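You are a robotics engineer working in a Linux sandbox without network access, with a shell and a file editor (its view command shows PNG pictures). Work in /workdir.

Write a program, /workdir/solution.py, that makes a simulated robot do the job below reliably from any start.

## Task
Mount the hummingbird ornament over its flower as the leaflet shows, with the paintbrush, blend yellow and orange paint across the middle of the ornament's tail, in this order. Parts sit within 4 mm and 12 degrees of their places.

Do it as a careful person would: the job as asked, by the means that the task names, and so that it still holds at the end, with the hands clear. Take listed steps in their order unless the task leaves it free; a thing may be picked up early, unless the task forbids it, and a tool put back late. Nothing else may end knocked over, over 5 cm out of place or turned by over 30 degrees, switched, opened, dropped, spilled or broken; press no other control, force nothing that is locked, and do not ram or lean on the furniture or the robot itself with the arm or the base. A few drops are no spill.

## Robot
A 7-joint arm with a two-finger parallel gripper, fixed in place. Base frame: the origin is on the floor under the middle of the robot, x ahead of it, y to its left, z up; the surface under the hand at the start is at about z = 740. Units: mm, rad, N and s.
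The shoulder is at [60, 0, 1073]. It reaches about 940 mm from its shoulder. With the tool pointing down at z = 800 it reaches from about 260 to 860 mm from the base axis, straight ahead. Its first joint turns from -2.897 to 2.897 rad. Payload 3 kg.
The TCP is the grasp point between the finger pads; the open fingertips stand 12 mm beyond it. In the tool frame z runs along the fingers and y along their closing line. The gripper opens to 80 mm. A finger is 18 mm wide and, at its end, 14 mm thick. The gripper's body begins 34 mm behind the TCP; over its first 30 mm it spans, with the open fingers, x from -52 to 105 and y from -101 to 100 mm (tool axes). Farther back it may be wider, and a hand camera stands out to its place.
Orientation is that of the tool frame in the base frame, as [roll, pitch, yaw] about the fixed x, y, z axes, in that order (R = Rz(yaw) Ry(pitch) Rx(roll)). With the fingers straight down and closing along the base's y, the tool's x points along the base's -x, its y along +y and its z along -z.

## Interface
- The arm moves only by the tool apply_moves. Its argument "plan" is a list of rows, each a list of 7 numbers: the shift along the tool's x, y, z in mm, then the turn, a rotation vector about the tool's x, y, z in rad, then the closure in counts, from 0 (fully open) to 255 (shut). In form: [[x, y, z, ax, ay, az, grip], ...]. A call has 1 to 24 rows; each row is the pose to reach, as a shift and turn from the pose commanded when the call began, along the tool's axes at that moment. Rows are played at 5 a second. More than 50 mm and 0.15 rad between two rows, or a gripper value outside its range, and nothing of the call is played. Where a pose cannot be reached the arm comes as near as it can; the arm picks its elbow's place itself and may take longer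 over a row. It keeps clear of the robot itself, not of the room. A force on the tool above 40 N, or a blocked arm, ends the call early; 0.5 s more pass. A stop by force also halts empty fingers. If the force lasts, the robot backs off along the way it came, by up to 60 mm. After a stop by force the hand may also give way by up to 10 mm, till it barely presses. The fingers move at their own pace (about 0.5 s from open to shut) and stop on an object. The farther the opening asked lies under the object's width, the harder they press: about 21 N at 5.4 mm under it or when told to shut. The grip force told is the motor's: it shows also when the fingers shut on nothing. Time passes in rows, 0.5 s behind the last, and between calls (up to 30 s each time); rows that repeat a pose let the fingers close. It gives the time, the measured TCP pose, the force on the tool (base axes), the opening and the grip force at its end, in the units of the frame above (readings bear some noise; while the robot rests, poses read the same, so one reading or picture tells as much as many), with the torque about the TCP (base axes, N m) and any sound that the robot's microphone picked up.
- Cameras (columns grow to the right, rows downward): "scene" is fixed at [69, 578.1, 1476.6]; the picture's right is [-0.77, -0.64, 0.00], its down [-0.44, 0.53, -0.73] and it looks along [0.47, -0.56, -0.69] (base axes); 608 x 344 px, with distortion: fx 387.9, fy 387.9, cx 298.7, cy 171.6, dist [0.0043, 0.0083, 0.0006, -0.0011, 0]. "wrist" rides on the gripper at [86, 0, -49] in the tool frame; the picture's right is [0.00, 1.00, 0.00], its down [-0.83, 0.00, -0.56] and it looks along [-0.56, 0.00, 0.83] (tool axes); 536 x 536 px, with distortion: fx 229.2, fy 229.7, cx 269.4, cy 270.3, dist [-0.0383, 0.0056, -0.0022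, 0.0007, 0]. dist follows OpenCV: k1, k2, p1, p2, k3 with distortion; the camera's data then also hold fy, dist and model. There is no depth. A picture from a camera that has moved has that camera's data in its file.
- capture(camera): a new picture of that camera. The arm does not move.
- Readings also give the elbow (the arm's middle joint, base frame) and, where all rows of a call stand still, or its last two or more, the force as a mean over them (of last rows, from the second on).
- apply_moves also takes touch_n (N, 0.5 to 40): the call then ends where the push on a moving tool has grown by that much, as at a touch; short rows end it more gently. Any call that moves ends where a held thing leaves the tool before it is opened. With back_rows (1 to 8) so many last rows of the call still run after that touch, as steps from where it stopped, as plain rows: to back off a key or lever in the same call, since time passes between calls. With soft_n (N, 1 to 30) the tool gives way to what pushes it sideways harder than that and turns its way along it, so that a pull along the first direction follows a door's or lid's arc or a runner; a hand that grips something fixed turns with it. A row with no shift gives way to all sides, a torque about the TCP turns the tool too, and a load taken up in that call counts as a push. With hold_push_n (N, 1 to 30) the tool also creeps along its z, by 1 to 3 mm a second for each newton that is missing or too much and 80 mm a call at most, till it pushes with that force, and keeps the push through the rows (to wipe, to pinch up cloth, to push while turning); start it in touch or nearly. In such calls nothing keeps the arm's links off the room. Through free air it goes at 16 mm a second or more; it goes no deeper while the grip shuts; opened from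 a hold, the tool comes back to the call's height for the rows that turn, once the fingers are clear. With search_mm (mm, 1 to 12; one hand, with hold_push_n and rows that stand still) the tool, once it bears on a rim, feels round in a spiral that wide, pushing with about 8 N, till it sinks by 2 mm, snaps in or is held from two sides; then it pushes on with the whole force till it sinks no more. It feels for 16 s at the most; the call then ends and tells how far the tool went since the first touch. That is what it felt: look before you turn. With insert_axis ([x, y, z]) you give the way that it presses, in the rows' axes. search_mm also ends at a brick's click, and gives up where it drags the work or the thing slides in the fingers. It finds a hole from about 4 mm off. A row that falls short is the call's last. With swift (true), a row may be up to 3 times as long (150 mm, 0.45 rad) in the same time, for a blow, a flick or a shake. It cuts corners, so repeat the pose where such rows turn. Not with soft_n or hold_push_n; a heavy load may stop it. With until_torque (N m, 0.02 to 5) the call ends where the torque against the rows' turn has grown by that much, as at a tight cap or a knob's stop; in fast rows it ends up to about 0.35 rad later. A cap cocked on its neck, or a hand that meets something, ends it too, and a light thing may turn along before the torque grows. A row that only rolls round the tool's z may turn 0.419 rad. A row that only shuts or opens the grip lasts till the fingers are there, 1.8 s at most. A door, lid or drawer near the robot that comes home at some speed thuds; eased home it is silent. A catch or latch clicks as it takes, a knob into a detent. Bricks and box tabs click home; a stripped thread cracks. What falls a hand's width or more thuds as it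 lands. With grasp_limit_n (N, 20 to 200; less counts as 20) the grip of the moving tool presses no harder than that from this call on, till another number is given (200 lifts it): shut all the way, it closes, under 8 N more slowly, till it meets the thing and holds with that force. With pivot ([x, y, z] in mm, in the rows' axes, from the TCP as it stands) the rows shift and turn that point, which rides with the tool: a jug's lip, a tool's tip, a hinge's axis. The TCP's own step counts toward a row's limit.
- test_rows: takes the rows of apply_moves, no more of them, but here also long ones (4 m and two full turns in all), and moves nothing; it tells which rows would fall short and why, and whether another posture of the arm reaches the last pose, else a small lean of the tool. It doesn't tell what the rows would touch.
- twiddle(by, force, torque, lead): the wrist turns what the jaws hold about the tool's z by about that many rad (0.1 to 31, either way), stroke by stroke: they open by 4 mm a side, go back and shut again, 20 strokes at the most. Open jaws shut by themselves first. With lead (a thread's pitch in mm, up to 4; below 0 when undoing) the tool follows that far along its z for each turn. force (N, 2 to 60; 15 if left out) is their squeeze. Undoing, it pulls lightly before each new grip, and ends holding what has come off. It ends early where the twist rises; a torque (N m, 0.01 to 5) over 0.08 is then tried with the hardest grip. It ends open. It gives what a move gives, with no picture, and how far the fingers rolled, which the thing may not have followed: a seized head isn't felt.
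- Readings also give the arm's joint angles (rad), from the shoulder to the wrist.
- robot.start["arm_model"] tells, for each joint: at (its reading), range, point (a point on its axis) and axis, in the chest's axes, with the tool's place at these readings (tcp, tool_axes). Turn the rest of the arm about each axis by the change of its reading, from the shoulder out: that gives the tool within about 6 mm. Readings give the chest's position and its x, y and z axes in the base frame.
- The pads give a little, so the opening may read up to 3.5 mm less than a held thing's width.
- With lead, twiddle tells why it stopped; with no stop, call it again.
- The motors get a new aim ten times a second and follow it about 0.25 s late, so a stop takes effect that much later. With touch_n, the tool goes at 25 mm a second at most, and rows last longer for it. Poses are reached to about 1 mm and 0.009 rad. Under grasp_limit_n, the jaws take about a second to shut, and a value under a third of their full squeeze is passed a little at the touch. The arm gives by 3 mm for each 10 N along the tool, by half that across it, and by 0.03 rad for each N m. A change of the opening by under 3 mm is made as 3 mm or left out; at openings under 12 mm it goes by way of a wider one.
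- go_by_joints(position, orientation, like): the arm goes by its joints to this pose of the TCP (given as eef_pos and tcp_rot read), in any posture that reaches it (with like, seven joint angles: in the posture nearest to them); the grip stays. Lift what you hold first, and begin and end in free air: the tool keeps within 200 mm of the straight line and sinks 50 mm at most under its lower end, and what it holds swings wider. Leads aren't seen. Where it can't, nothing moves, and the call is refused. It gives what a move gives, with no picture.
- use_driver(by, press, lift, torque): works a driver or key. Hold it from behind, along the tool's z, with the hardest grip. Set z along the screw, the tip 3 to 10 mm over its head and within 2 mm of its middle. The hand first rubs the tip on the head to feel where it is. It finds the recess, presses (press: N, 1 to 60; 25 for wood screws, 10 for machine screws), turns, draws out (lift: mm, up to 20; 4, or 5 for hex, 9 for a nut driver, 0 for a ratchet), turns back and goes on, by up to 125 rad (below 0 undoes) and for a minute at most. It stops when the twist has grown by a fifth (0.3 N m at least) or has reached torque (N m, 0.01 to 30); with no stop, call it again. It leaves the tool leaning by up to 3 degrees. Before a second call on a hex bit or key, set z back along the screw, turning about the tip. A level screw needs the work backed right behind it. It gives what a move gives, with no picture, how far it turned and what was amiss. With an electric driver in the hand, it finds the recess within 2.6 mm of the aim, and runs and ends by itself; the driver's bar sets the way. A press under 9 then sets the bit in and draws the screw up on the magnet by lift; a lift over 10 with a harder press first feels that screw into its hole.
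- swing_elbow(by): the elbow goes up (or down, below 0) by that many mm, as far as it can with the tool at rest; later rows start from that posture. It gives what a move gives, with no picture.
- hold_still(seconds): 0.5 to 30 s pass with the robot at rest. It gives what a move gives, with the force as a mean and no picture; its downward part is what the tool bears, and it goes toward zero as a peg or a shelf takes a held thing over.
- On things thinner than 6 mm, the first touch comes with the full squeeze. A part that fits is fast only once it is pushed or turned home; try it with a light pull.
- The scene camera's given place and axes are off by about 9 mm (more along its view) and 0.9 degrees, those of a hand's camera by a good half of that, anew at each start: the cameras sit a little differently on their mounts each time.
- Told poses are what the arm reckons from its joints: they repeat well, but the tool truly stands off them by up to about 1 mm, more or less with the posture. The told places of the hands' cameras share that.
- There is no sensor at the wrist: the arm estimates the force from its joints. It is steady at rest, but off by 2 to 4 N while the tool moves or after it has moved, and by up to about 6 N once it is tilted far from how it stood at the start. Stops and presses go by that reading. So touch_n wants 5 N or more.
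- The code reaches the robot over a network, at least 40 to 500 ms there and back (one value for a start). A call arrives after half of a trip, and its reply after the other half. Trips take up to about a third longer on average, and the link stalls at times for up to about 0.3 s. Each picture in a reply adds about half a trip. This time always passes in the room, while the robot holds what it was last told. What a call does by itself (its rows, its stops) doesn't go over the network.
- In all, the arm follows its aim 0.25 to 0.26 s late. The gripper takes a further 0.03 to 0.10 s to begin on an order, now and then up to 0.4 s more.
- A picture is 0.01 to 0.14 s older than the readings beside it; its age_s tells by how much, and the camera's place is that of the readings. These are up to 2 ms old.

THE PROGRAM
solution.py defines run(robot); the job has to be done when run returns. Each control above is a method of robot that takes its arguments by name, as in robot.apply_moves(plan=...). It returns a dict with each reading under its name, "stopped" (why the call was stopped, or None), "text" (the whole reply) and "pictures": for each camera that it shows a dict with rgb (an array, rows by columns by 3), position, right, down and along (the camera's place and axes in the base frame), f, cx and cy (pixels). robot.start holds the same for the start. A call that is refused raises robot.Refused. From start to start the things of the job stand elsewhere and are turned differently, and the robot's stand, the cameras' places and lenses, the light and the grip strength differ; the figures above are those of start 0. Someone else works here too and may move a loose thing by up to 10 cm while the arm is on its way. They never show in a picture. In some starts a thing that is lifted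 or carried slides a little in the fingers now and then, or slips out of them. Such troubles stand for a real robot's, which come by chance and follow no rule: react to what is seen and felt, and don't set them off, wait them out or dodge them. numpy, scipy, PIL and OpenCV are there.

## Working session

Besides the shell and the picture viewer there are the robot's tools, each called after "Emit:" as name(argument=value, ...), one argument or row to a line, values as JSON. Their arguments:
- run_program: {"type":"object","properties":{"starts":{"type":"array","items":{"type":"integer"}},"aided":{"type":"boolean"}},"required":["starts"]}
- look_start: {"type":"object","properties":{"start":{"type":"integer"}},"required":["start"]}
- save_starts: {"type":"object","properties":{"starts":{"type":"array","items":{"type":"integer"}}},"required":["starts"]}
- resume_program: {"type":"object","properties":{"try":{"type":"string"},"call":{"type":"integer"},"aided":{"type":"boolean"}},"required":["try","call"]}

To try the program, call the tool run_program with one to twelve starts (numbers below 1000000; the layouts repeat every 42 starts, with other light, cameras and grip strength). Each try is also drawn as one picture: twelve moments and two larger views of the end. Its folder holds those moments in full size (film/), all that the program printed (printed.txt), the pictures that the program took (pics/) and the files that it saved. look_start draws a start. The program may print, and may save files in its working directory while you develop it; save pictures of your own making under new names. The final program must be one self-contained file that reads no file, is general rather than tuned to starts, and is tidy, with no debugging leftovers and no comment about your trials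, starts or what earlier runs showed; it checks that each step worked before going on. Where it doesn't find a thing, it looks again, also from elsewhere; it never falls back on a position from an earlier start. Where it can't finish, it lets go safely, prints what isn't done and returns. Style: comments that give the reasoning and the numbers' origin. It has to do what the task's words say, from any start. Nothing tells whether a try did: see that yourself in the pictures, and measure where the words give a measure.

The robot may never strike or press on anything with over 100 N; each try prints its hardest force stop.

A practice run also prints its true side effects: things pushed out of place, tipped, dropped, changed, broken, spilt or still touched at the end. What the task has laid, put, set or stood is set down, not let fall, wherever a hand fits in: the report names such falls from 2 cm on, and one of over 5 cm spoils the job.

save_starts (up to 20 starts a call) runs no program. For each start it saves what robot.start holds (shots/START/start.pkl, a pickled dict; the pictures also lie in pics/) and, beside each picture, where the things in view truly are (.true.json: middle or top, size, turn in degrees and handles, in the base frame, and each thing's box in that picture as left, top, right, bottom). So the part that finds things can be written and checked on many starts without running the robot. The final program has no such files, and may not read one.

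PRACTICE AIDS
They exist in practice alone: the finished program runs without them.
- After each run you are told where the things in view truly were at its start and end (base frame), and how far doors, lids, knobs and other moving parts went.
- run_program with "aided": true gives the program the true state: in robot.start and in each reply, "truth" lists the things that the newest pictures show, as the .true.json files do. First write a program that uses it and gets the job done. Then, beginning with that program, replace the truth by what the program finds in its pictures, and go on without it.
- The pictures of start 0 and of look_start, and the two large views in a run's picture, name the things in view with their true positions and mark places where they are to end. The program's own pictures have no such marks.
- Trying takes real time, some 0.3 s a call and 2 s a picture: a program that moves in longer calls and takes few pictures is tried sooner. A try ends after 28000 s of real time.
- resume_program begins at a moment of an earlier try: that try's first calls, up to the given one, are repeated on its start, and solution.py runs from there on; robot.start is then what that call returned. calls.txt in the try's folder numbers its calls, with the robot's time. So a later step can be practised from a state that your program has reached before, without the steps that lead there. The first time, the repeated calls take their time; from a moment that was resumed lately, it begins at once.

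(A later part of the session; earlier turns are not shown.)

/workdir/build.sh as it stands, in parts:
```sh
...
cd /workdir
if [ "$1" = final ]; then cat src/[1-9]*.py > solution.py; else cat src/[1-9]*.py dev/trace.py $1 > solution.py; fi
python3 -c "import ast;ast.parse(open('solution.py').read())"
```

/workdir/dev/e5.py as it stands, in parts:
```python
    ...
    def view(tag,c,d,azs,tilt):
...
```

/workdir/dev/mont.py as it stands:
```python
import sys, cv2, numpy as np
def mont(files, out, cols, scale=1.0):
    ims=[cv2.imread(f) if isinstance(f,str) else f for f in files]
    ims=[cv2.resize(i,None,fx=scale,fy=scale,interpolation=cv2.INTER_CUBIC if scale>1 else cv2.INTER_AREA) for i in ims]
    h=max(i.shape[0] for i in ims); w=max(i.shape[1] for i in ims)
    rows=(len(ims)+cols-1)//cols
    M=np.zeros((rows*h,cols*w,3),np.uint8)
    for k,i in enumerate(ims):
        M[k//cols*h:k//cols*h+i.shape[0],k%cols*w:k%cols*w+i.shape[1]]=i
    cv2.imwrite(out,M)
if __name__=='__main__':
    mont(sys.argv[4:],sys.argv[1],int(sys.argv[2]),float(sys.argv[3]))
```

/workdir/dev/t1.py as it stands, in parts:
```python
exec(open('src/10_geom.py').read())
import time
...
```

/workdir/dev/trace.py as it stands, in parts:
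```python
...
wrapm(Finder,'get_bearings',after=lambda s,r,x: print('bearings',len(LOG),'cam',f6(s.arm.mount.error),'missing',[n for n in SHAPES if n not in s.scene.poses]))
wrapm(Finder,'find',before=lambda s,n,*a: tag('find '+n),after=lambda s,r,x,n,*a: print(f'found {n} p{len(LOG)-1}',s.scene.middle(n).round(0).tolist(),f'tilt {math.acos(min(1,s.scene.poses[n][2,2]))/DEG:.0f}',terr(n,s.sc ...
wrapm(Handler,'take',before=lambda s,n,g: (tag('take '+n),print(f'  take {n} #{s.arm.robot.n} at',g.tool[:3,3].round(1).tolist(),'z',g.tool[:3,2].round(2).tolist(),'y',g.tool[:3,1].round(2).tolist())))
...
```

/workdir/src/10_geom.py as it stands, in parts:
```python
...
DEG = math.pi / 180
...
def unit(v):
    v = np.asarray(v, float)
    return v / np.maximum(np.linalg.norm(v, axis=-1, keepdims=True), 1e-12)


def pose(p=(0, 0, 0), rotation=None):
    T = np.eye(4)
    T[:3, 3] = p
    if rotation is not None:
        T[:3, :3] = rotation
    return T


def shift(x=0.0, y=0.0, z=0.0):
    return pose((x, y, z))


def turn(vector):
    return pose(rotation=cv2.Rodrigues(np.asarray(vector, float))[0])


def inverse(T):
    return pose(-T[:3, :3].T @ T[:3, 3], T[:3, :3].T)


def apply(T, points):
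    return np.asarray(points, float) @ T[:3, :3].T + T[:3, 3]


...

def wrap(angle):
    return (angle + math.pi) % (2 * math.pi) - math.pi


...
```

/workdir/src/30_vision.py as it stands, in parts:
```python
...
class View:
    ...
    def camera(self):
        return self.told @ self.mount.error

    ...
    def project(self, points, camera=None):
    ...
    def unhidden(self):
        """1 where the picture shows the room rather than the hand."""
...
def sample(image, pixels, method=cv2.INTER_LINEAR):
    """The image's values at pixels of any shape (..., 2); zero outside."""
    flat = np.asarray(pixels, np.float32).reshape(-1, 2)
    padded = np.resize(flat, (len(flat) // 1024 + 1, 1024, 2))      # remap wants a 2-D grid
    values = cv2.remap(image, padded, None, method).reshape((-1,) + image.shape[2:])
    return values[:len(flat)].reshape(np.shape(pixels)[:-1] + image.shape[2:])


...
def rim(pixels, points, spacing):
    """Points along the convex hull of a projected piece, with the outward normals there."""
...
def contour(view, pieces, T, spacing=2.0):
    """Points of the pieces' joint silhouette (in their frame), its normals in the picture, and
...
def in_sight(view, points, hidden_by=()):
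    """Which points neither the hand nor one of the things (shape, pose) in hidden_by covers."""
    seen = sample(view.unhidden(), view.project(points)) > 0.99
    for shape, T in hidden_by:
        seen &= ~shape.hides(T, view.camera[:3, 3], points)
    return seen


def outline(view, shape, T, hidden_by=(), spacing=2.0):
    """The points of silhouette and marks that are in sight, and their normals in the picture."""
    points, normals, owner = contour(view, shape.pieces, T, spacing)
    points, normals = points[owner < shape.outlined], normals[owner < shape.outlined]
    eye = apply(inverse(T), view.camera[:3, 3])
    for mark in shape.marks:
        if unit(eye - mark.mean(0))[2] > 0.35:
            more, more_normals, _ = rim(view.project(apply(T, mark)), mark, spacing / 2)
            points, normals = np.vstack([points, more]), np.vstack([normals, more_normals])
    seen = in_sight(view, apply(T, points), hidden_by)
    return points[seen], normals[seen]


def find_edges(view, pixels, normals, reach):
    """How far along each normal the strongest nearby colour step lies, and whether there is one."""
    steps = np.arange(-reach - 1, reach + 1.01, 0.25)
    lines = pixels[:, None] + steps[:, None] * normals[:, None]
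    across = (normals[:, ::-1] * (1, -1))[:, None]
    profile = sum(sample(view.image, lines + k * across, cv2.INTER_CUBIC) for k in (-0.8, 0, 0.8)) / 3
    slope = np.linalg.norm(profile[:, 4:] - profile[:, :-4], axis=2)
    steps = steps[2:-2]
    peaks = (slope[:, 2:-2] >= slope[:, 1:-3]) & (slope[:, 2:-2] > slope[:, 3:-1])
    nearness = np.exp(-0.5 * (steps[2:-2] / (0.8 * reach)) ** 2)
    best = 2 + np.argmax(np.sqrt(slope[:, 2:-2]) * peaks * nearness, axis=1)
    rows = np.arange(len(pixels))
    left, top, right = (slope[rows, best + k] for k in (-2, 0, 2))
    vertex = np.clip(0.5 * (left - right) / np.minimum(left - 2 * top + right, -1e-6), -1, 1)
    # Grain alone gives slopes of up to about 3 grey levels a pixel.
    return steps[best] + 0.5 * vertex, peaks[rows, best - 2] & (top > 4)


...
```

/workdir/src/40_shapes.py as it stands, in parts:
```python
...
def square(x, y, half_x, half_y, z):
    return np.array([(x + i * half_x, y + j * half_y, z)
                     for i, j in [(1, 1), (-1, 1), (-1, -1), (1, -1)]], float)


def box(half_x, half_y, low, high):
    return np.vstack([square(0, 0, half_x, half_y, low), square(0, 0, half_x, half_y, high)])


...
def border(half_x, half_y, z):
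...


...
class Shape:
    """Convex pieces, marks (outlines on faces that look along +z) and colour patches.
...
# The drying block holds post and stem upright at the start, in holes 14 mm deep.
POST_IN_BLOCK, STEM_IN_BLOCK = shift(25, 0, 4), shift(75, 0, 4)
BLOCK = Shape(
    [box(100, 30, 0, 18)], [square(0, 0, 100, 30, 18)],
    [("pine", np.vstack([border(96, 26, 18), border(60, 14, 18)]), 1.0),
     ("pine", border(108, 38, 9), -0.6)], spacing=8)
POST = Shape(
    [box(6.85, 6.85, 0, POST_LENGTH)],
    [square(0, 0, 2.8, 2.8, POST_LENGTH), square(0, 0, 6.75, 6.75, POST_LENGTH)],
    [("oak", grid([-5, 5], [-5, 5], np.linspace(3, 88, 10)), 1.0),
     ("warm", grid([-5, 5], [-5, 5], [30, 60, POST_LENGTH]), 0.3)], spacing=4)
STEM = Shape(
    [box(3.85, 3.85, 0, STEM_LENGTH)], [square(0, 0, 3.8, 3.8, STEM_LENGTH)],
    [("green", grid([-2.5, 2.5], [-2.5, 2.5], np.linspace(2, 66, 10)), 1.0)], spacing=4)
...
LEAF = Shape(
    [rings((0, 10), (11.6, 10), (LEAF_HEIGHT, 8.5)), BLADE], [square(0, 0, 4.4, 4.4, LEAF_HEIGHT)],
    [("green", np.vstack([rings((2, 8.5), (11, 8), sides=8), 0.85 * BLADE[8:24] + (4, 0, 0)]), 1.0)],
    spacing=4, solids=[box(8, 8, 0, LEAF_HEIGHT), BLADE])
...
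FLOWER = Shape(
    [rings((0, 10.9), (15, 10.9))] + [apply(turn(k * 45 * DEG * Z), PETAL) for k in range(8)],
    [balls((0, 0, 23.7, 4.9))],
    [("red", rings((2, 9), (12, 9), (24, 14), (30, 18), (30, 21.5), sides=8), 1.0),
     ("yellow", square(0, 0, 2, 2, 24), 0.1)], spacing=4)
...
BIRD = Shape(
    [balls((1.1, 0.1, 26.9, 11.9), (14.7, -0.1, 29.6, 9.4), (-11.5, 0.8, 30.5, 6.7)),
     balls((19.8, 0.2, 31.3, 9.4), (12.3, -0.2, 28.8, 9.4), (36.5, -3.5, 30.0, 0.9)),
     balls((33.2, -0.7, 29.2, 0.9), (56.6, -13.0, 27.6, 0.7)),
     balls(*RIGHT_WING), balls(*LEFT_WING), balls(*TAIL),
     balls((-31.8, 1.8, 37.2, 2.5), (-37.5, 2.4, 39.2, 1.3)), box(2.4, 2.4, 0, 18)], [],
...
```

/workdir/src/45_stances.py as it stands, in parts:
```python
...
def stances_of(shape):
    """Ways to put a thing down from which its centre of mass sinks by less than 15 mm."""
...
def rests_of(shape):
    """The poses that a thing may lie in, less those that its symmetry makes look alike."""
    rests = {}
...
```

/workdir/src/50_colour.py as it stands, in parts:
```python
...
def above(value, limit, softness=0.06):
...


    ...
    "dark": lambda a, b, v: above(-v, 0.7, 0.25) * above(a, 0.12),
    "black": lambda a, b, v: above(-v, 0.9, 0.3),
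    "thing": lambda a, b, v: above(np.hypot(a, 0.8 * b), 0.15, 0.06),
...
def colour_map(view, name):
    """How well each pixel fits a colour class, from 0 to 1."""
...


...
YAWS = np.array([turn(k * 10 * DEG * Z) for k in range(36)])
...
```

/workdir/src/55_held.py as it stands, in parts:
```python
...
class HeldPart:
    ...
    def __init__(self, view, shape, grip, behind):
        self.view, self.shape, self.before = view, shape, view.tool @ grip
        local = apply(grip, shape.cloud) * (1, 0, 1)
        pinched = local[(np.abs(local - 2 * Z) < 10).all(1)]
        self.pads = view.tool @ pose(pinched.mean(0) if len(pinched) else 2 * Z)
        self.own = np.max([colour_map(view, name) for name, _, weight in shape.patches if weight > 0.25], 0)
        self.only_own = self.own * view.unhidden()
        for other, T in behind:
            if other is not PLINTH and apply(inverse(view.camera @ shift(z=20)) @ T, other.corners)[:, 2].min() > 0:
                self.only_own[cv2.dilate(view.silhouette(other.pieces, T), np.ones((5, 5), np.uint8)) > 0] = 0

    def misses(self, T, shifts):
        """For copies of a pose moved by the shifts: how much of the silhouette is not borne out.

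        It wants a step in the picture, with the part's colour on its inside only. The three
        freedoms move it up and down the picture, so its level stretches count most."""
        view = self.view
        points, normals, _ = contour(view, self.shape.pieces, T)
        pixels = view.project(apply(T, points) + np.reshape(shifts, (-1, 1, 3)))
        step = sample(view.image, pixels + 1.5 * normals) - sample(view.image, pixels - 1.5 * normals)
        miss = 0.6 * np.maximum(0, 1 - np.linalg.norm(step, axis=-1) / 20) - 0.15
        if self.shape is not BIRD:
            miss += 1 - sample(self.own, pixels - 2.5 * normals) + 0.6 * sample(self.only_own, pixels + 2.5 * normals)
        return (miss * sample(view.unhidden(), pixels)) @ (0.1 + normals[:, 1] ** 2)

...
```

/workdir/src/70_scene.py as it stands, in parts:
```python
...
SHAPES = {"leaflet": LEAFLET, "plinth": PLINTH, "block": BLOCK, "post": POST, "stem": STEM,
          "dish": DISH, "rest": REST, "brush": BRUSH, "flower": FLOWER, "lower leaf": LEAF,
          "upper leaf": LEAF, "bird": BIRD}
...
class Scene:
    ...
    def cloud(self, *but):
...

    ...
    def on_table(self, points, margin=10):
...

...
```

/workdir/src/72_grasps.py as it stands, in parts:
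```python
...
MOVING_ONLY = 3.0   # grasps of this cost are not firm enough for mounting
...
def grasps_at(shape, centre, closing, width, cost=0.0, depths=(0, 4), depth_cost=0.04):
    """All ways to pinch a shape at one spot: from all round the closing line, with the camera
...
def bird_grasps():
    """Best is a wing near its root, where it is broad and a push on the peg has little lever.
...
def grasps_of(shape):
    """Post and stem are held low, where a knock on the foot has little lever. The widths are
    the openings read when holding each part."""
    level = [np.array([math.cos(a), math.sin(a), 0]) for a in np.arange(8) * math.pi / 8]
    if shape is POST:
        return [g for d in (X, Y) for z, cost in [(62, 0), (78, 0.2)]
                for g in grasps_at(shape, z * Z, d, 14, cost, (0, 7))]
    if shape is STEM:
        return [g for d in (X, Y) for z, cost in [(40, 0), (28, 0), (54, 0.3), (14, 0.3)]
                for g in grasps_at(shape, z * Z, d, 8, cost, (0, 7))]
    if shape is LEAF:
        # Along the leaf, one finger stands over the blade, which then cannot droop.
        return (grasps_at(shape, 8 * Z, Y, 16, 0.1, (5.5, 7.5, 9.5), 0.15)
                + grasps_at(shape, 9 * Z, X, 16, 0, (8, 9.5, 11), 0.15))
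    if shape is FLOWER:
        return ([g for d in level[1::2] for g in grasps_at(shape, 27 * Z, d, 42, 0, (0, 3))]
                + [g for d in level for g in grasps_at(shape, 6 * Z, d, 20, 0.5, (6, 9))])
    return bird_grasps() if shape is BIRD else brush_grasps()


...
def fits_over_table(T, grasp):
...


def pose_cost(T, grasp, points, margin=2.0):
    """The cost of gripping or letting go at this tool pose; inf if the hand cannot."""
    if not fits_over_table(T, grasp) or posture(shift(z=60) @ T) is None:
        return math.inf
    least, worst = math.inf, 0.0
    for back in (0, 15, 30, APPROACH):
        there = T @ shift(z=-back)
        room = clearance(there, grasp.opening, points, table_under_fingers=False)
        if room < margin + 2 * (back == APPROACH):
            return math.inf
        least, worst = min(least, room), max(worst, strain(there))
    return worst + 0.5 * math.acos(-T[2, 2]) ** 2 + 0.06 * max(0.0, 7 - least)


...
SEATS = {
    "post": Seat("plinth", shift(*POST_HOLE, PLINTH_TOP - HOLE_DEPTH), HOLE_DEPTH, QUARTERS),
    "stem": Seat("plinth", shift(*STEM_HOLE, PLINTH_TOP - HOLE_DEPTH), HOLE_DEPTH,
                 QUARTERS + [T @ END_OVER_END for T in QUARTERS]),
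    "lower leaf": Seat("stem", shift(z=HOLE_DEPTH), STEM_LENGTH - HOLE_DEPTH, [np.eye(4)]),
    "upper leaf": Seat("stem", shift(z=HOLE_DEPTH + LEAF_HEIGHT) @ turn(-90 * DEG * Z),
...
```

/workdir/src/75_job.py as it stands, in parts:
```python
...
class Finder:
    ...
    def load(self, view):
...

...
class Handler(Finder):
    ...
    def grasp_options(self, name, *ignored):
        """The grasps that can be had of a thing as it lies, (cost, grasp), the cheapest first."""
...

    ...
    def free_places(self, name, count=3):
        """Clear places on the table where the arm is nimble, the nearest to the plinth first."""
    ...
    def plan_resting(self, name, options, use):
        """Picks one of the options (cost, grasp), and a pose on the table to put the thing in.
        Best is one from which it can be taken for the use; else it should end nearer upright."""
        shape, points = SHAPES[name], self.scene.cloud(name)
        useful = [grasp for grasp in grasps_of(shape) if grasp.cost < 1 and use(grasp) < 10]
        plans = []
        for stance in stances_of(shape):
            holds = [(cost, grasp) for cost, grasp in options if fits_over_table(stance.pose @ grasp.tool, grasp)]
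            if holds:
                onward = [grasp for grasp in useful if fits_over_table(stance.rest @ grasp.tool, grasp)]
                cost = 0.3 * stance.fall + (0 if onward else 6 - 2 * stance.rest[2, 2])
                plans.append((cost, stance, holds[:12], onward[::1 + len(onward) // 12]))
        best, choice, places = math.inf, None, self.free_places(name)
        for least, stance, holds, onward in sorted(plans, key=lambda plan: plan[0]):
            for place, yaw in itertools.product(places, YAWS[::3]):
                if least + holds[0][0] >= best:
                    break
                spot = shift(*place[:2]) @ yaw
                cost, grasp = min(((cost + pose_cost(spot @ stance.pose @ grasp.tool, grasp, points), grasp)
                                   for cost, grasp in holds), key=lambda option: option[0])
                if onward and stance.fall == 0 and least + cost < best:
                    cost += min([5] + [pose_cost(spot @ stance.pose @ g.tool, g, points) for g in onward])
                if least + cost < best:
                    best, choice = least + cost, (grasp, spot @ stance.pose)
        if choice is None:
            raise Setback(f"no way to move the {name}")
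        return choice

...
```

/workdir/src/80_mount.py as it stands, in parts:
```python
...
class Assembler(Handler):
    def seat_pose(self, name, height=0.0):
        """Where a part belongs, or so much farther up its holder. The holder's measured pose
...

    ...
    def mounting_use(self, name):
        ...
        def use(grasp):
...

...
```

```bash
cd /workdir && head -30 runs/015_start24/printed.txt | cut -c1-170; echo; grep -n "" runs/015_start31/printed.txt | sed -n '1,200p' | grep -v "sight\|grasp_limit" | cut -c1-160 | head -90
```

```text
  overview p 0
bearings 10 cam [-0.34, -1.19, -0.18] [0.3, -0.1, 0.1] missing []
found post p11 [236.0, 736.0, 789.0] tilt 0 truth d[0.2, 1.2, 0.0] yaw11.0 tilt0 z[744.0, 834.0]
  take post #24 at [0.0, 0.0, 62.0] z [0.0, 0.0, -1.0] y [-1.0, 0.0, 0.0]
    #30 1 {'grasp_limit_n': 25.0} -> z806.3 gap14.0 F[-1.1, 0.4, -0.9] 
  insert post #31 [(0.0, 0)]
    grip p14 q0.83 [1.8, 3.1] -4.7 truth d[0.8, 0.1, -3.0] yaw91.0 tilt0 z[805.0, 895.0] 
    PLINTH True [-0.45, 1.62, 0.0] [0.0, 0.0, 0.1]
    grip p15 q1.00 [0.1, 0.1] 0.3 truth d[0.7, 0.6, -3.0] yaw90.0 tilt5 z[778.0, 869.0] 
    grip p16 q1.00 [-0.1, 0.0] 0.0 truth d[1.5, 1.1, -2.5] yaw90.0 tilt4 z[774.0, 865.0] 
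    try #38 [0.0, 0.0] IN
    home at 12.7 F0.6
    sight post p17 0.23 [0.05, 0.14, -0.43] [-0.4, -0.0, -2.8] truth d[44.1, -10.7, 22.2] yaw-104.0 tilt114 z[740.0, 791.0]
    sight post p18 0.32 [0.08, -0.07, 0.07] [0.4, 0.3, -4.0] truth d[43.9, -10.6, 22.7] yaw-104.0 tilt114 z[740.0, 791.0]
    PLINTH True [-0.05, -2.16, 0.0] [0.0, 0.0, 0.3]
    sight post p19 0.34 [-0.04, 0.45, 0.19] [0.1, 0.0, -1.3] truth d[45.4, -10.9, 22.8] yaw-104.0 tilt114 z[740.0, 791.0]
    sight post p20 0.29 [-0.26, 0.44, 0.2] [-0.2, 0.0, -3.1] truth d[44.5, -10.8, 22.8] yaw-104.0 tilt114 z[740.0, 791.0]
SETBACK the post does not sit in its place
found post p23 [365.0, 663.0, 768.0] tilt 115 truth d[5.7, 0.7, 1.7] yaw-104.0 tilt114 z[740.0, 791.0]
  take post #60 at [0.0, 7.0, 62.0] z [0.0, -1.0, 0.0] y [1.0, 0.0, 0.0]
    #67 1 {'grasp_limit_n': 25.0} -> z766.7 gap13.4 F[-0.9, -1.2, 0.2] 
  PUT DOWN post #68 [-0.0, 555.0, 746.85] [0.0, 127.3, 127.3]
    grip p26 q0.87 [-5.9, -0.8] -0.4 truth d[-0.5, 1.7, -1.1] yaw-180.0 tilt89 z[772.0, 787.0] 
found post p28 [0.0, 599.0, 747.0] tilt 90 truth d[-0.8, 0.4, 0.0] yaw180.0 tilt90 z[740.0, 754.0]
SETBACK the hand cannot get at the post
found post p30 [0.0, 599.0, 747.0] tilt 90 truth d[-0.7, 0.4, 0.2] yaw180.0 tilt90 z[740.0, 754.0]
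  take post #82 at [0.0, 7.0, 62.0] z [0.0, -1.0, -0.0] y [-1.0, 0.0, 0.0]
    #89 1 {'grasp_limit_n': 25.0} -> z753.7 gap13.4 F[-0.4, -0.6, 0.1] 
  PUT DOWN post #90 [-0.0, 555.0, 746.85] [0.0, 127.3, 127.3]
    grip p33 q0.86 [-0.3, 0.1] 0.6 truth d[0.1, -0.0, 0.0] yaw-180.0 tilt89 z[769.0, 785.0] 

1:  overview p 0
2:bearings 14 cam [3.77, -0.17, 3.5] [-0.4, 0.1, 0.4] missing []
3:found post p15 [759.0, 218.0, 789.0] tilt 0 truth d[-0.6, 0.9, 0.0] yaw-89.0 tilt0 z[744.0, 834.0]
4:  take post #32 at [0.0, 0.0, 62.0] z [0.0, -0.17, -0.98] y [1.0, 0.0, 0.0]
6:  insert post #39 [(0.0, 0)]
7:    grip p18 q0.99 [1.2, -1.2] -0.4 truth d[-1.1, 0.6, 1.3] yaw-76.0 tilt0 z[806.0, 896.0] 
8:    grip p19 q0.99 [0.1, -0.2] -0.1 truth d[-0.6, 1.1, 1.6] yaw-76.0 tilt0 z[776.0, 867.0] 
9:    grip p20 q0.99 [0.1, -0.0] 0.1 truth d[-0.7, 1.4, 1.0] yaw-76.0 tilt0 z[771.0, 861.0] 
10:    try #46 [0.0, 0.0] IN
11:    home at 0.9 F2.6
13:found stem p23 [760.0, 168.0, 778.0] tilt 0 truth d[-0.7, 0.7, 0.0] yaw-89.0 tilt0 z[744.0, 812.0]
14:  take stem #55 at [0.0, 0.0, 40.0] z [0.0, -0.17, -0.98] y [1.0, 0.0, 0.0]
16:  insert stem #62 [(0.0, 0)]
17:    grip p26 q1.00 [0.3, -1.1] 0.6 truth d[-1.5, 1.1, 1.6] yaw-76.0 tilt1 z[805.0, 873.0] 
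18:    grip p27 q1.00 [0.2, -0.0] 0.2 truth d[-0.9, 1.2, 1.9] yaw-76.0 tilt0 z[776.0, 844.0] 
19:    grip p28 q1.00 [0.0, -0.0] 0.1 truth d[-1.1, 1.0, 1.0] yaw-76.0 tilt1 z[771.0, 839.0] 
20:    try #70 [0.0, 0.0] IN
21:    home at 0.6 F0.0
23:found lower leaf p31 [782.0, 51.0, 746.0] tilt 0 truth d[-1.2, -0.2, 0.5] yaw44.0 tilt0 z[740.0, 753.0]
24:  take lower leaf #79 at [1.3, 0.0, 15.4] z [-0.17, 0.0, -0.98] y [0.0, 1.0, 0.0]
26:  insert lower leaf #86 [(np.float64(0.5), 9)]
27:    grip p34 q1.00 [-0.1, -0.5] 0.0 truth d[-1.1, 0.7, 0.9] yaw14.0 tilt0 z[857.0, 870.0] 
29:    grip p35 q1.00 [0.1, -0.0] 0.0 truth d[-1.3, -0.1, 0.4] yaw14.0 tilt0 z[828.0, 841.0] 
31:    grip p36 q1.00 [0.2, -0.1] 0.0 truth d[-1.0, 0.3, 1.2] yaw14.0 tilt0 z[824.0, 837.0] 
33:    try #94 [0.0, 0.0] IN
34:    home at 9.3 F0.6
36:found upper leaf p39 [546.0, -16.0, 746.0] tilt 0 truth d[0.4, 1.0, 0.5] yaw167.0 tilt0 z[740.0, 753.0]
37:  take upper leaf #103 at [0.0, 0.0, 17.0] z [0.0, -0.0, -1.0] y [1.0, 0.0, 0.0]
39:  insert upper leaf #110 [(0.0, 0)]
40:    grip p42 q0.92 [-0.1, -0.6] 0.2 truth d[-2.1, 1.5, 0.8] yaw-76.0 tilt0 z[857.0, 870.0] 
42:    grip p43 q0.90 [0.1, -0.1] 0.1 truth d[-1.8, 1.7, 1.5] yaw-76.0 tilt0 z[829.0, 842.0] 
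44:    grip p44 q0.89 [0.1, -0.1] 0.1 truth d[-1.6, 2.2, 1.4] yaw-75.0 tilt0 z[823.0, 836.0] 
46:    try #118 [0.0, 0.0] IN
47:    home at 0.4 F2.4
49:found flower p47 [854.0, 367.0, 755.0] tilt 0 truth d[0.2, 0.5, 0.4] yaw-28.0 tilt0 z[740.0, 770.0]
50:found bird p49 [753.0, 350.0, 774.0] tilt 0 truth d[0.2, 0.1, 0.8] yaw1.0 tilt0 z[740.0, 807.0]
51:  take bird #132 at [4.8, -27.6, 52.4] z [0.0, 0.75, -0.66] y [0.0, 0.66, 0.75]
53:  PUT DOWN bird #139 [571.85, 403.88, 742.44] [-27.5, 76.2, -150.2]
54:    grip p52 q0.93 [-0.3, -0.7] 0.8 truth d[-0.9, 0.1, 2.4] yaw-165.0 tilt57 z[725.0, 856.0] 
55:    #143 18 {'touch_n': 5.5} -> z793.8 gap3.1 F[-0.2, -0.1, 0.9] stopped in row 18: the force on the tool changed by as much as was ask
56:found flower p54 [854.0, 367.0, 755.0] tilt 0 truth d[-0.4, 0.3, 0.4] yaw-28.0 tilt0 z[740.0, 770.0]
57:  take flower #150 at [1.8, 0.7, 29.3] z [-0.59, -0.25, -0.77] y [-0.38, 0.92, 0.0]
58:SETBACK the flower is not where it was
59:found flower p57 [764.0, 402.0, 755.0] tilt 68 truth d[-0.9, 0.0, 1.1] yaw-24.0 tilt67 z[728.0, 780.0]
60:  take flower #159 at [-4.2, 4.2, 7.0] z [0.7, -0.7, -0.17] y [0.71, 0.71, 0.0]
62:  PUT DOWN flower #167 [513.18, 269.8, 750.03] [75.0, -49.4, -132.8]
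63:    grip p60 q0.80 [0.4, 0.1] -0.1 truth d[0.3, 0.7, 2.7] yaw136.0 tilt67 z[756.0, 813.0] 
64:    #172 18 {'touch_n': 5.5} -> z760.4 gap21.6 F[-0.1, 1.3, 0.8] stopped in row 17: the force on the tool changed by as much as was ask
65:found flower p62 [499.0, 277.0, 756.0] tilt 67 truth d[-1.0, 0.8, 1.9] yaw155.0 tilt67 z[728.0, 780.0]
66:  take flower #179 at [-4.2, 4.2, 7.0] z [0.7, -0.7, -0.17] y [0.71, 0.71, 0.0]
68:  PUT DOWN flower #186 [513.18, 269.8, 750.03] [75.0, -49.4, -132.8]
69:    grip p65 q1.00 [-2.6, -0.9] 6.5 truth d[0.2, -0.2, 1.9] yaw158.0 tilt68 z[759.0, 811.0] 
70:    #189 18 {'touch_n': 5.5} -> z757.2 gap17.6 F[0.5, 0.9, 0.1] stopped in row 18: the force on the tool changed by as much as was ask
71:found flower p67 [498.0, 276.0, 755.0] tilt 67 truth d[-1.4, 1.2, 1.3] yaw159.0 tilt67 z[728.0, 780.0]
72:  take flower #196 at [-4.2, 4.2, 7.0] z [0.7, -0.7, -0.17] y [0.71, 0.71, 0.0]
74:  PUT DOWN flower #203 [513.18, 269.8, 750.03] [75.0, -49.4, -132.8]
75:    grip p70 q0.96 [-0.5, -0.0] 0.4 truth d[-1.4, 0.9, 1.6] yaw161.0 tilt68 z[759.0, 811.0] 
76:    #206 18 {'touch_n': 5.5} -> z756.5 gap21.6 F[-2.2, -0.7, 3.8] stopped in row 18: the force on the tool changed by as much as was ask
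77:found flower p72 [500.0, 275.0, 755.0] tilt 67 truth d[-1.0, 0.9, 0.8] yaw159.0 tilt67 z[728.0, 780.0]
78:  take flower #213 at [-4.2, 4.2, 7.0] z [0.7, -0.7, -0.17] y [0.71, 0.71, 0.0]
80:  PUT DOWN flower #220 [513.18, 269.8, 750.03] [75.0, -49.4, -132.8]
81:    grip p75 q0.96 [-0.4, -0.6] -0.1 truth d[-0.9, 1.2, 1.9] yaw162.0 tilt67 z[760.0, 811.0] 
82:    #223 18 {'touch_n': 5.5} -> z757.3 gap21.7 F[-1.4, 0.0, 4.5] stopped in row 18: the force on the tool changed by as much as was ask
83:found flower p77 [501.0, 274.0, 755.0] tilt 67 truth d[-1.5, 0.2, 0.8] yaw159.0 tilt67 z[728.0, 780.0]
84:  take flower #230 at [-4.2, 4.2, 7.0] z [0.7, -0.7, -0.17] y [0.71, 0.71, 0.0]
86:  PUT DOWN flower #237 [513.18, 269.8, 750.03] [75.0, -49.4, -132.8]
87:    grip p80 q0.98 [-0.0, -0.3] -0.2 truth d[-1.7, 1.0, 0.8] yaw160.0 tilt67 z[760.0, 812.0] 
88:    #240 18 {'touch_n': 5.5} -> z756.5 gap21.6 F[0.5, 0.3, 0.3] stopped in row 18: the force on the tool changed by as much as was ask
89:SETBACK the flower cannot be held as it has to be
90:found flower p82 [500.0, 274.0, 754.0] tilt 67 truth d[-1.0, 0.7, 0.4] yaw158.0 tilt67 z[728.0, 780.0]
91:  take flower #248 at [-4.2, 4.2, 7.0] z [0.7, -0.7, -0.17] y [0.71, 0.71, 0.0]
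93:  PUT DOWN flower #255 [513.18, 269.8, 750.03] [75.0, -49.4, -132.8]
94:    grip p85 q0.97 [0.2, -0.5] -0.5 truth d[-2.5, 1.8, 0.9] yaw159.0 tilt68 z[760.0, 812.0] 
95:    #258 18 {'touch_n': 5.5} -> z756.2 gap21.7 F[-0.5, -0.3, 1.0] stopped in row 18: the force on the tool changed by as much as was ask
96:found flower p87 [501.0, 274.0, 756.0] tilt 67 truth d[-0.9, 1.2, 1.9] yaw158.0 tilt67 z[728.0, 780.0]
97:  take flower #265 at [-4.2, 4.2, 7.0] z [0.7, -0.7, -0.17] y [0.71, 0.71, 0.0]
99:    #272 10 {} -> z798.1 gap0.0 F[-0.3, 0.8, 1.7] stopped in row 10: the held thing left the tool; the commanded pose is
100:SETBACK the flower did not come up
101:pictures 92 real 940 robot 629.8
102:Traceback (most recent call last):
103:  File "<frozen runpy>", line 203, in _run_module_as_main
104:  File "<frozen runpy>", line 88, in _run_code
107:  File "solution.py", line 1958, in run
108:    try: _run(Spy(robot))
109:         ~~~~^^^^^^^^^^^^
110:  File "solution.py", line 1897, in run
111:    job.mount(missing[0])
112:    ~~~~~~~~~^^^^^^^^^^^^
```

```bash
cd /workdir && python3 dev/v3.py 015_start24 14r,14,15 110 2.3 3 390; cp dev/a.png dev/b.png; python3 dev/v3.py 015_start31 53r,55r,56r,57 268 0.75 4 268; python3 dev/mont.py dev/a.png 1 1 dev/b.png dev/a.png
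```

```text
(no output)
```

View /workdir/dev/a.png

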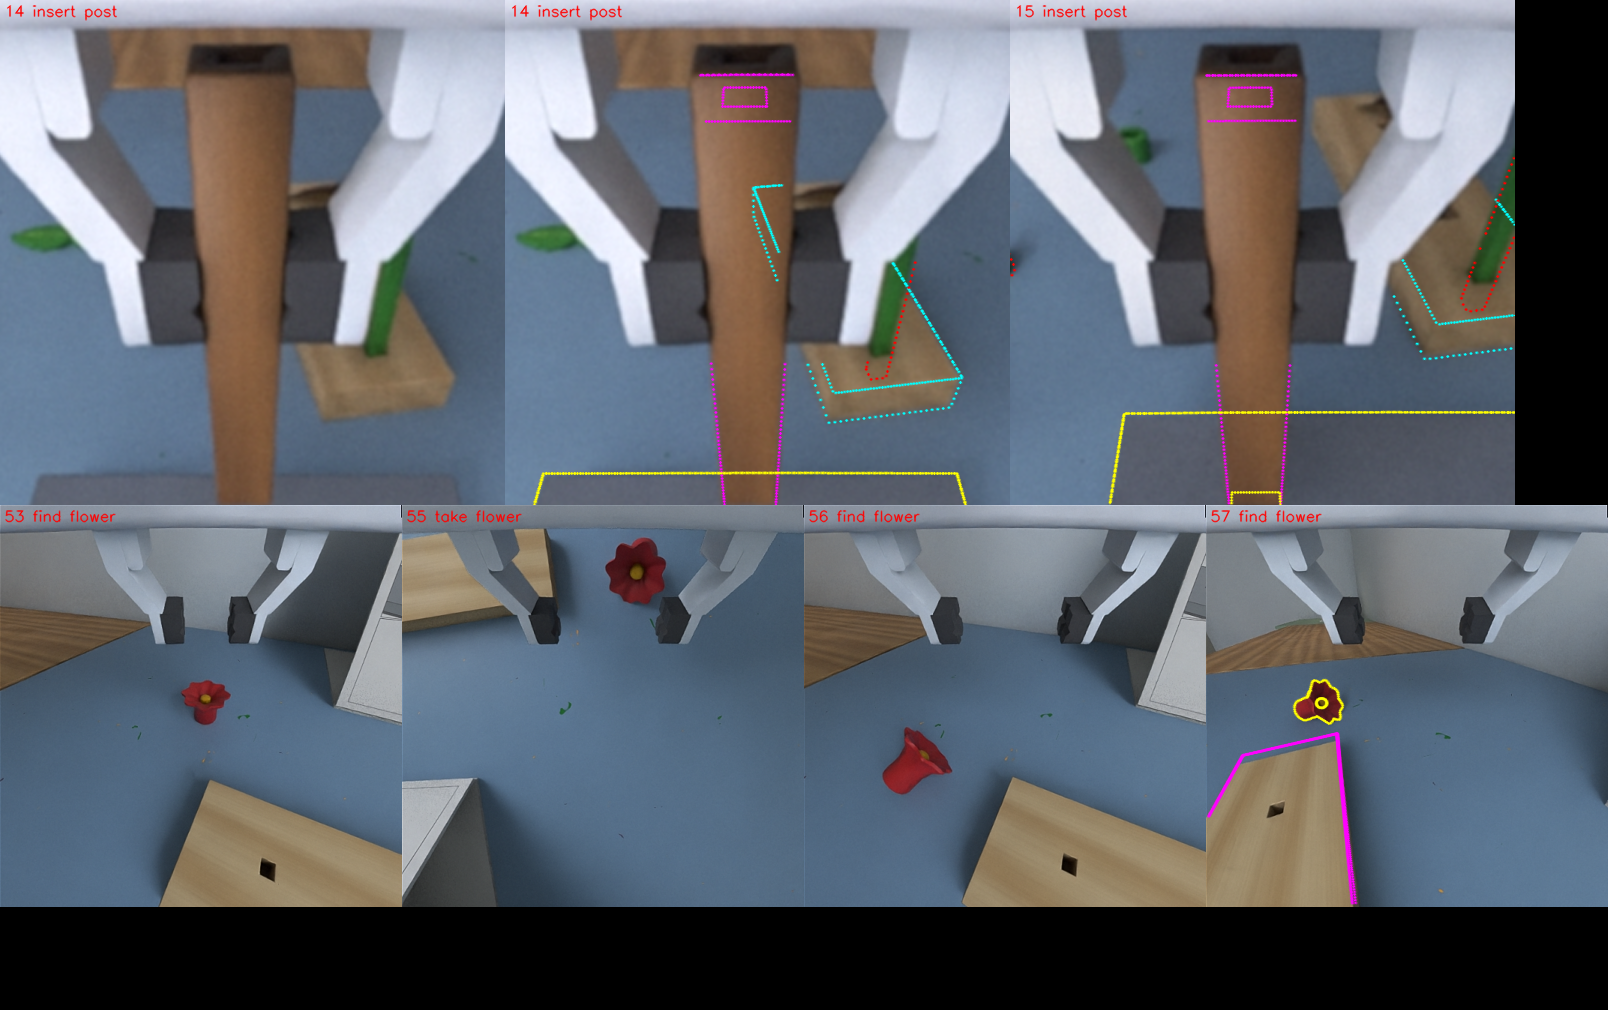

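```bash
cd /workdir && cat > dev/ed.py <<'E'
def sub(f,a,b):
    f='/workdir/'+f; s=open(f).read(); assert s.count(a)==1,(f,a,s.count(a)); open(f,'w').write(s.replace(a,b))
def between(f,a,b,new):
    f='/workdir/'+f; s=open(f).read(); i=s.index(a); j=s.index(b,i) if b else len(s); open(f,'w').write(s[:i]+new+s[j:])
E
python3 - <<'E'
exec(open('/workdir/dev/ed.py').read())
sub('src/10_geom.py','''def wrap(angle):''','''def angle_between(a, b):
    return math.atan2(np.linalg.norm(np.cross(a, b)), np.dot(a, b))


def wrap(angle):''')
sub('src/72_grasps.py','0.5 * math.acos(-T[2, 2]) ** 2','0.5 * angle_between(T[:3, 2], -Z) ** 2')
sub('dev/trace.py','math.acos(min(1,s.scene.poses[n][2,2]))','angle_between(s.scene.poses[n][:3,2],Z)')
sub('src/55_held.py','''        self.only_own = self.own * view.unhidden()
''','''        self.only_own = self.own * view.unhidden()
        # Faces in the hand's shadow are too dark to show their colour.
        self.own = np.maximum(self.own, colour_map(view, "shade"))
''')
sub('src/50_colour.py','''    "black":''','''    "shade": lambda a, b, v: above(-v, 0.6, 0.15),
    "black":''')
sub('src/55_held.py','''        points, normals, _ = contour(view, self.shape.pieces, T)
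        pixels''','''        points, normals, _ = contour(view, self.shape.pieces, T)
        marks, mark_normals = marks_in_view(view, self.shape, T)
        outer = np.arange(len(points) + len(marks)) < len(points)
        points, normals = np.vstack([points, marks]), np.vstack([normals, mark_normals])
        pixels''')
between('src/55_held.py','        miss = 0.6 *','        return (miss','''        miss = np.where(outer, 0.6, 0.3) * np.maximum(0, 1 - np.linalg.norm(step, axis=-1) / 20) - 0.15
        if self.shape is not BIRD:
            miss += outer * (1 - sample(self.own, pixels - 2.5 * normals)
                             + 0.6 * sample(self.only_own, pixels + 2.5 * normals))
''')
between('src/30_vision.py','def outline(','def find_edges','''def marks_in_view(view, shape, T, spacing=2.0):
    """Points on the marks that face the camera, and their normals in the picture."""
    eye = apply(inverse(T), view.camera[:3, 3])
    rims = [rim(view.project(apply(T, mark)), mark, spacing)
            for mark in shape.marks if unit(eye - mark.mean(0))[2] > 0.3]
    return np.vstack([np.empty((0, 3))] + [r[0] for r in rims]), np.vstack([np.empty((0, 2))] + [r[1] for r in rims])


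def outline(view, shape, T, hidden_by=(), spacing=2.0):
    """The points of silhouette and marks that are in sight, and their normals in the picture."""
    points, normals, owner = contour(view, shape.pieces, T, spacing)
    marks, mark_normals = marks_in_view(view, shape, T, spacing / 2)
    points = np.vstack([points[owner < shape.outlined], marks])
    normals = np.vstack([normals[owner < shape.outlined], mark_normals])
    seen = in_sight(view, apply(T, points), hidden_by)
    return points[seen], normals[seen]


''')
E
python3 dev/h6.py 015_start24,015_start31,014_start0,014_start5 | awk '{print}' | python3 -c "
import sys,re,numpy as np
n=0
for l in sys.stdin:
    n+=1
    a=re.findall(r'\[([^\]]*)\]',l); v=[np.array(x.split(),float) for x in a]
    t=l.split('tilt')[1].split()
    if len(v)<3 or np.abs(v[0]).max()>1.5 or np.abs(v[1]).max()>2 or np.abs(v[2]).max()>2.7 or abs(float(t[0])-float(t[1]))>1.9: print(l,end='')
print(n)"
```

```text
tart24 26 post q0.99 [-5.9  0.2 -0.8] [ 0.4 -0.4  0. ] | err [-0.5  1.7 -1.1] tilt 89.5 89
tart31 65 flower q1.00 [-2.4  0.2 -0.9] [ 0.1  6.5 -1. ] | err [ 0.2 -0.2  1.9] tilt 73.6 68
start0 31 lower leaf q0.84 [-1.4  0.   2.3] [ 0.  10.6 -0. ] | err [-0.  -0.1 -0.6] tilt 10.3 10
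start0 36 lower leaf q0.97 [-0.6  0.3  0.3] [ 0.3  0.4 -0.2] | err [-0.5  2.8 -0.5] tilt 0.6 1
start0 37 lower leaf q0.97 [-0.1  0.1  0.1] [ 0.2 -0.1 -0.1] | err [-0.6  3.  -0.6] tilt 0.7 1
start0 38 lower leaf q0.95 [-0.   0.1  0. ] [-0.1 -0.4 -0. ] | err [ 1.   3.1 -0.3] tilt 15.9 15
start0 53 lower leaf q0.81 [ 0.2  0.3 -3.5] [-0.   1.   0.2] | err [-0.4  2.4  6.3] tilt 1.1 168
start0 54 lower leaf q0.81 [-0.   0.1 -0. ] [ 0.  -0.  -0.1] | err [-0.5  2.5  6.2] tilt 1.0 168
start0 55 lower leaf q0.77 [ 0.2 -0.  -0.1] [ 0.  -0.1 -0.2] | err [-1.  -0.3  6.2] tilt 15.0 152
start0 56 lower leaf q0.80 [0.1 0.  0. ] [ 0.  -0.6 -0.2] | err [ 1.  -0.6  6.2] tilt 4.4 172
start0 57 lower leaf q0.76 [0.3 0.  0.4] [ 0.1 -1.3 -0.2] | err [1.9 2.7 7.2] tilt 21.5 145
start0 68 lower leaf q0.69 [-0.   0.3  0.1] [-0.1  0.4  0.6] | err [-0.7  2.4 10.6] tilt 0.2 173
start0 69 lower leaf q0.64 [-0.   0.2 -0. ] [ 0.  -0.  -0.2] | err [-1.1  2.5 10.8] tilt 0.3 174
start0 74 upper leaf q0.97 [-0.9  0.4  6.9] [ 0.3 -0.5  0.2] | err [ 0.8  2.2 -0.2] tilt 0.7 1
start0 86 flower q0.82 [-0.4  0.1 -0.2] [5.3 1.7 3.7] | err [-0.2  1.   0.6] tilt 4.7 5
start5 37 upper leaf q0.93 [-1.7  0.6  0.6] [ 0.1  0.9 -0.4] | err [ 0.7 -0.7 -1.5] tilt 1.1 0
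start5 65 flower q0.86 [-0.1  0.4  0.9] [-6.3  1.1 -1.1] | err [ 0.9 -0.4 -0.3] tilt 6.5 7
start5 69 flower q0.88 [ 1.4 -0.  -0.2] [0.1 5.8 2.6] | err [ 0.6 -0.3  0.2] tilt 9.1 10
120
```

```bash
cd /workdir && python3 - <<'E'
exec(open('/workdir/dev/ed.py').read())
between('src/72_grasps.py','    if shape is POST:\n        return [g','    return bird_grasps()','''    if shape is POST:
        return [g for d in (X, Y) for z, cost in [(68, 0), (78, 0.2)]
                for g in grasps_at(shape, z * Z, d, 14, cost, (0, 7, 10, 13))]
    if shape is STEM:
        return [g for d in (X, Y) for z, cost in [(46, 0), (56, 0.2), (22, 0), (12, 0.2)]
                for g in grasps_at(shape, z * Z, d, 8, cost, (0, 9.5, 13, 17))]
    if shape is LEAF:
        # Along the leaf, one finger stands over the blade, which then cannot droop.
        return (grasps_at(shape, 8 * Z, Y, 16, 0.1, (5.5, 7.5, 9.5), 0.15)
                + grasps_at(shape, 4 * Z, Y, 16, 1.0, (5.5, 7.5, 9.5), 0.15)
                + grasps_at(shape, 9 * Z, X, 16, 0, (8, 9.5, 11), 0.15))
    if shape is FLOWER:
        return ([g for d in level[1::2] for g in grasps_at(shape, 27 * Z, d, 42, 0, (0, 3, 6))]
                + [g for d in level for g in grasps_at(shape, 6 * Z, d, 20, 0.5, (6, 9))])
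''')
sub('src/72_grasps.py','''    """Post and stem are held low, where a knock on the foot has little lever. The widths are
    the openings read when holding each part."""''','''    """Post and stem are held as low as leaves their top in the camera's view. The greater depths
    are for parts that lie on the table. The widths are the openings read when holding each part."""''')
E
cat > dev/p4.py <<'E'
# chains of regrasps for parts that lie in any rest: p4.py RUN PICTURE names trials
__name__='x'
exec(open('/workdir/dev/v3.py').read())
L=pickle.load(open('runs/'+sys.argv[1]+'/log.pkl','rb')); l=L[int(sys.argv[2])]
rng=np.random.default_rng(1)
def fresh(name):
    j=Assembler.__new__(Assembler); s=j.scene=Scene((0,0,2000)); s.fixtures=l['fixtures']; s.table=ConvexHull(l['table']); s.poses=dict(l['poses']); j.held=None
    s.mounted=[]
    for n in SEATS:
        if n==name: break
        s.poses[n]=j.seat_pose(n); s.mounted.append(n)
    s.poses.pop(name,None); return j
for name in sys.argv[3].split(','):
    sh=SHAPES[name]
    for R in rests_of(sh):
        out=[]
        for trial in range(int(sys.argv[4])):
            j=fresh(name); s=j.scene
            while True:
                p=s.poses['plinth'][:3,3]+np.r_[rng.uniform(-200,200,2),0]
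                T=shift(*p[:2])@turn(rng.uniform(0,7)*Z)@R
                if KDTree(s.cloud()).query(apply(T,sh.cloud))[0].min()>10 and s.on_table(p[None],50)[0] and 330<np.linalg.norm(p[:2])<800: break
            s.poses[name]=T; use=j.mounting_use(name); chain=''; t=time.time()
            for k in range(5):
                options=j.grasp_options(name); best=10
                for cost,g in options:
                    if g.cost<MOVING_ONLY and cost<best: best=min(best,cost+use(g))
                if best<10: chain+=f'ok{best:.1f}'; break
                if not options: chain+='NOGRASP'; break
                try: g,T=j.plan_resting(name,options,use)
                except Setback: chain+='NOPLAN'; break
                st=min(stances_of(sh),key=lambda st:np.abs(st.pose[2,:3]-T[2,:3]).sum())
                s.poses[name]=shift(*T[:2,3])@turn(rng.uniform(0,7)*Z)@st.rest if st.fall>0.5 else T
                chain+=f'{angle_between(T[:3,2],Z)/DEG:.0f}>{angle_between(st.rest[:3,2],Z)/DEG:.0f} '
            else: chain+='LOOP'
            out.append(chain+f'({time.time()-t:.0f}s)')
        print(name,R[2,:3].round(1),' | '.join(out),flush=True)
E
(python3 dev/p4.py 015_start31 14 "post,stem,flower" 5 &  python3 dev/p4.py 015_start31 14 "lower leaf" 4; wait)
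```

```text
post [ 1. -0.  0.] ok1.6(1s) | ok1.1(0s) | ok1.4(1s) | ok1.1(1s) | ok1.3(0s)
lower leaf [1. 0. 0.] NOGRASP(0s) | NOGRASP(0s) | 31>0 ok0.9(2s) | 31>0 ok0.9(2s)
lower leaf [ 0.2  1.  -0. ] NOGRASP(0s) | NOGRASP(0s) | NOGRASP(0s) | NOGRASP(0s)
stem [ 1. -0.  0.] ok1.7(2s) | ok1.6(1s) | ok1.9(1s) | ok1.6(1s) | ok1.3(1s)
flower [0.9 0.4 0.3] ok0.4(2s) | ok0.9(2s) | ok1.6(1s) | ok0.4(1s) | NOGRASP(0s)
lower leaf [-0.2 -0.  -1. ] NOGRASP(0s) | 167>167 167>167 167>167 167>167 167>167 LOOP(13s) | 167>167 167>167 167>167 167>167 167>167 LOOP(11s) | 167>167 167>167 167>167 167>167 167>167 LOOP(11s)
lower leaf [ 0.2 -1.  -0. ] NOGRASP(0s) | NOGRASP(0s) | NOGRASP(0s) | NOGRASP(0s)
lower leaf [-0. -0.  1.] ok0.8(1s) | ok0.9(1s) | ok0.7(1s) | ok1.0(0s)
flower [ 0.  0. -1.] 96>71 ok1.3(30s) | 99>71 ok0.4(34s) | 96>71 ok1.3(41s) | 95>71 ok0.4(40s) | 95>71 ok1.2(49s)
flower [-0.  0.  1.] ok0.0(1s) | ok0.0(1s) | ok0.0(2s) | ok0.0(1s) | ok0.0(2s)
```

```bash
cd /workdir && python3 - <<'E'
exec(open('/workdir/dev/ed.py').read())
between('src/72_grasps.py','    if shape is LEAF:\n        # Along','    if shape is FLOWER','''    if shape is LEAF:
        # Along the leaf, one finger stands over the blade, which then cannot droop. A leaf on its
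        # edge is taken by the faces with the hole.
        return (grasps_at(shape, 8 * Z, Y, 16, 0.1, (5.5, 7.5, 9.5, 12), 0.15)
                + grasps_at(shape, 9 * Z, X, 16, 0, (8, 9.5, 11), 0.15)
                + grasps_at(shape, 5 * Z, Y, 16, MOVING_ONLY, (7, 10, 13))
                + grasps_at(shape, 6.5 * Z, Z, 13, MOVING_ONLY, (7, 10, 13)))
''')
between('src/75_job.py','        shape, points = SHAPES[name], self.scene.cloud(name)\n        useful','        if choice is None:','''        scene, shape, points = self.scene, SHAPES[name], self.scene.cloud(name)
        useful = [grasp for grasp in grasps_of(shape) if grasp.cost < 1 and use(grasp) < 10]
        levels = [(0.0, 0.0, self.free_places(name))]
        if "block" in scene.poses and shape in (LEAF, FLOWER):
            # Beside the drying block the hand can tilt farther, as it takes to turn a thing over.
            levels.append((1.0, BLOCK_TOP, apply(scene.poses["block"], [(-70, 0, 0), (-30, 0, 0)])))
        plans = []
        for stance, (cost, level, places) in itertools.product(stances_of(shape), levels):
            start, end = shift(z=level) @ stance.pose, shift(z=level) @ stance.rest
            holds = [option for option in options if fits_over_table(start @ option[1].tool, option[1])]
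            if holds:
                onward = [grasp for grasp in useful if fits_over_table(end @ grasp.tool, grasp)]
                cost += 0.3 * stance.fall + (0 if onward else 6 - 2 * end[2, 2])
                plans.append((cost, start, places, holds[:12], onward[::1 + len(onward) // 12] * (stance.fall < 0.1)))
        best, choice = math.inf, None
        for least, start, places, holds, onward in sorted(plans, key=lambda plan: plan[0]):
            for place, yaw in itertools.product(places, YAWS[::3]):
                if least + holds[0][0] + 0.8 >= best:
                    break
                T = shift(*place[:2]) @ yaw @ start
                cost, grasp = min(((least + cost + pose_cost(T @ grasp.tool, grasp, points), grasp)
                                   for cost, grasp in holds), key=lambda option: option[0])
                if onward and cost < best:
                    cost += min([5] + [pose_cost(T @ other.tool, other, points) for other in onward])
                if cost < best:
                    best, choice = cost, (grasp, T)
''')
sub('src/40_shapes.py','''POST_IN_BLOCK, STEM_IN_BLOCK = shift(25, 0, 4), shift(75, 0, 4)
BLOCK = Shape(
    [box(100, 30, 0, 18)], [square(0, 0, 100, 30, 18)],
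    [("pine", np.vstack([border(96, 26, 18), border(60, 14, 18)]), 1.0),''','''BLOCK_TOP, POST_IN_BLOCK, STEM_IN_BLOCK = 18.0, shift(25, 0, 4), shift(75, 0, 4)
BLOCK = Shape(
    [box(100, 30, 0, BLOCK_TOP)], [square(0, 0, 100, 30, BLOCK_TOP)],
    [("pine", np.vstack([border(96, 26, BLOCK_TOP), border(60, 14, BLOCK_TOP)]), 1.0),''')
sub('dev/p4.py',"shift(*T[:2,3])@turn","shift(*T[:2,3],T[2,3]-st.pose[2,3])@turn")
sub('dev/p4.py',"{angle_between(st.rest[:3,2],Z)/DEG:.0f} '","{angle_between(st.rest[:3,2],Z)/DEG:.0f}{\"b\"*int(T[2,3]-st.pose[2,3]>5)} '")
E
(python3 dev/p4.py 015_start31 14 "flower" 4 &  python3 dev/p4.py 015_start31 14 "lower leaf" 6; wait)
```

```text
flower [0.9 0.4 0.3] ok0.9(4s) | ok0.8(1s) | ok0.4(1s) | ok0.6(1s)Traceback (most recent call last):
  File "/workdir/dev/p4.py", line 30, in <module>
    try: g,T=j.plan_resting(name,options,use)
             ~~~~~~~~~~~~~~^^^^^^^^^^^^^^^^^^
  File "/workdir/src/75_job.py", line 203, in plan_resting
    plans.append((cost, start, places, holds[:12], onward[::1 + len(onward) // 12] * (stance.fall < 0.1)))
                                                   ~~~~~~~~~~~~~~~~~~~~~~~~~~~~~~~~^~~~~~~~~~~~~~~~~~~~~
TypeError: can't multiply sequence by non-int of type 'numpy.bool'
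Traceback (most recent call last):
  File "/workdir/dev/p4.py", line 30, in <module>
    try: g,T=j.plan_resting(name,options,use)
             ~~~~~~~~~~~~~~^^^^^^^^^^^^^^^^^^
  File "/workdir/src/75_job.py", line 203, in plan_resting
    plans.append((cost, start, places, holds[:12], onward[::1 + len(onward) // 12] * (stance.fall < 0.1)))
                                                   ~~~~~~~~~~~~~~~~~~~~~~~~~~~~~~~~^~~~~~~~~~~~~~~~~~~~~
TypeError: can't multiply sequence by non-int of type 'numpy.bool'
```

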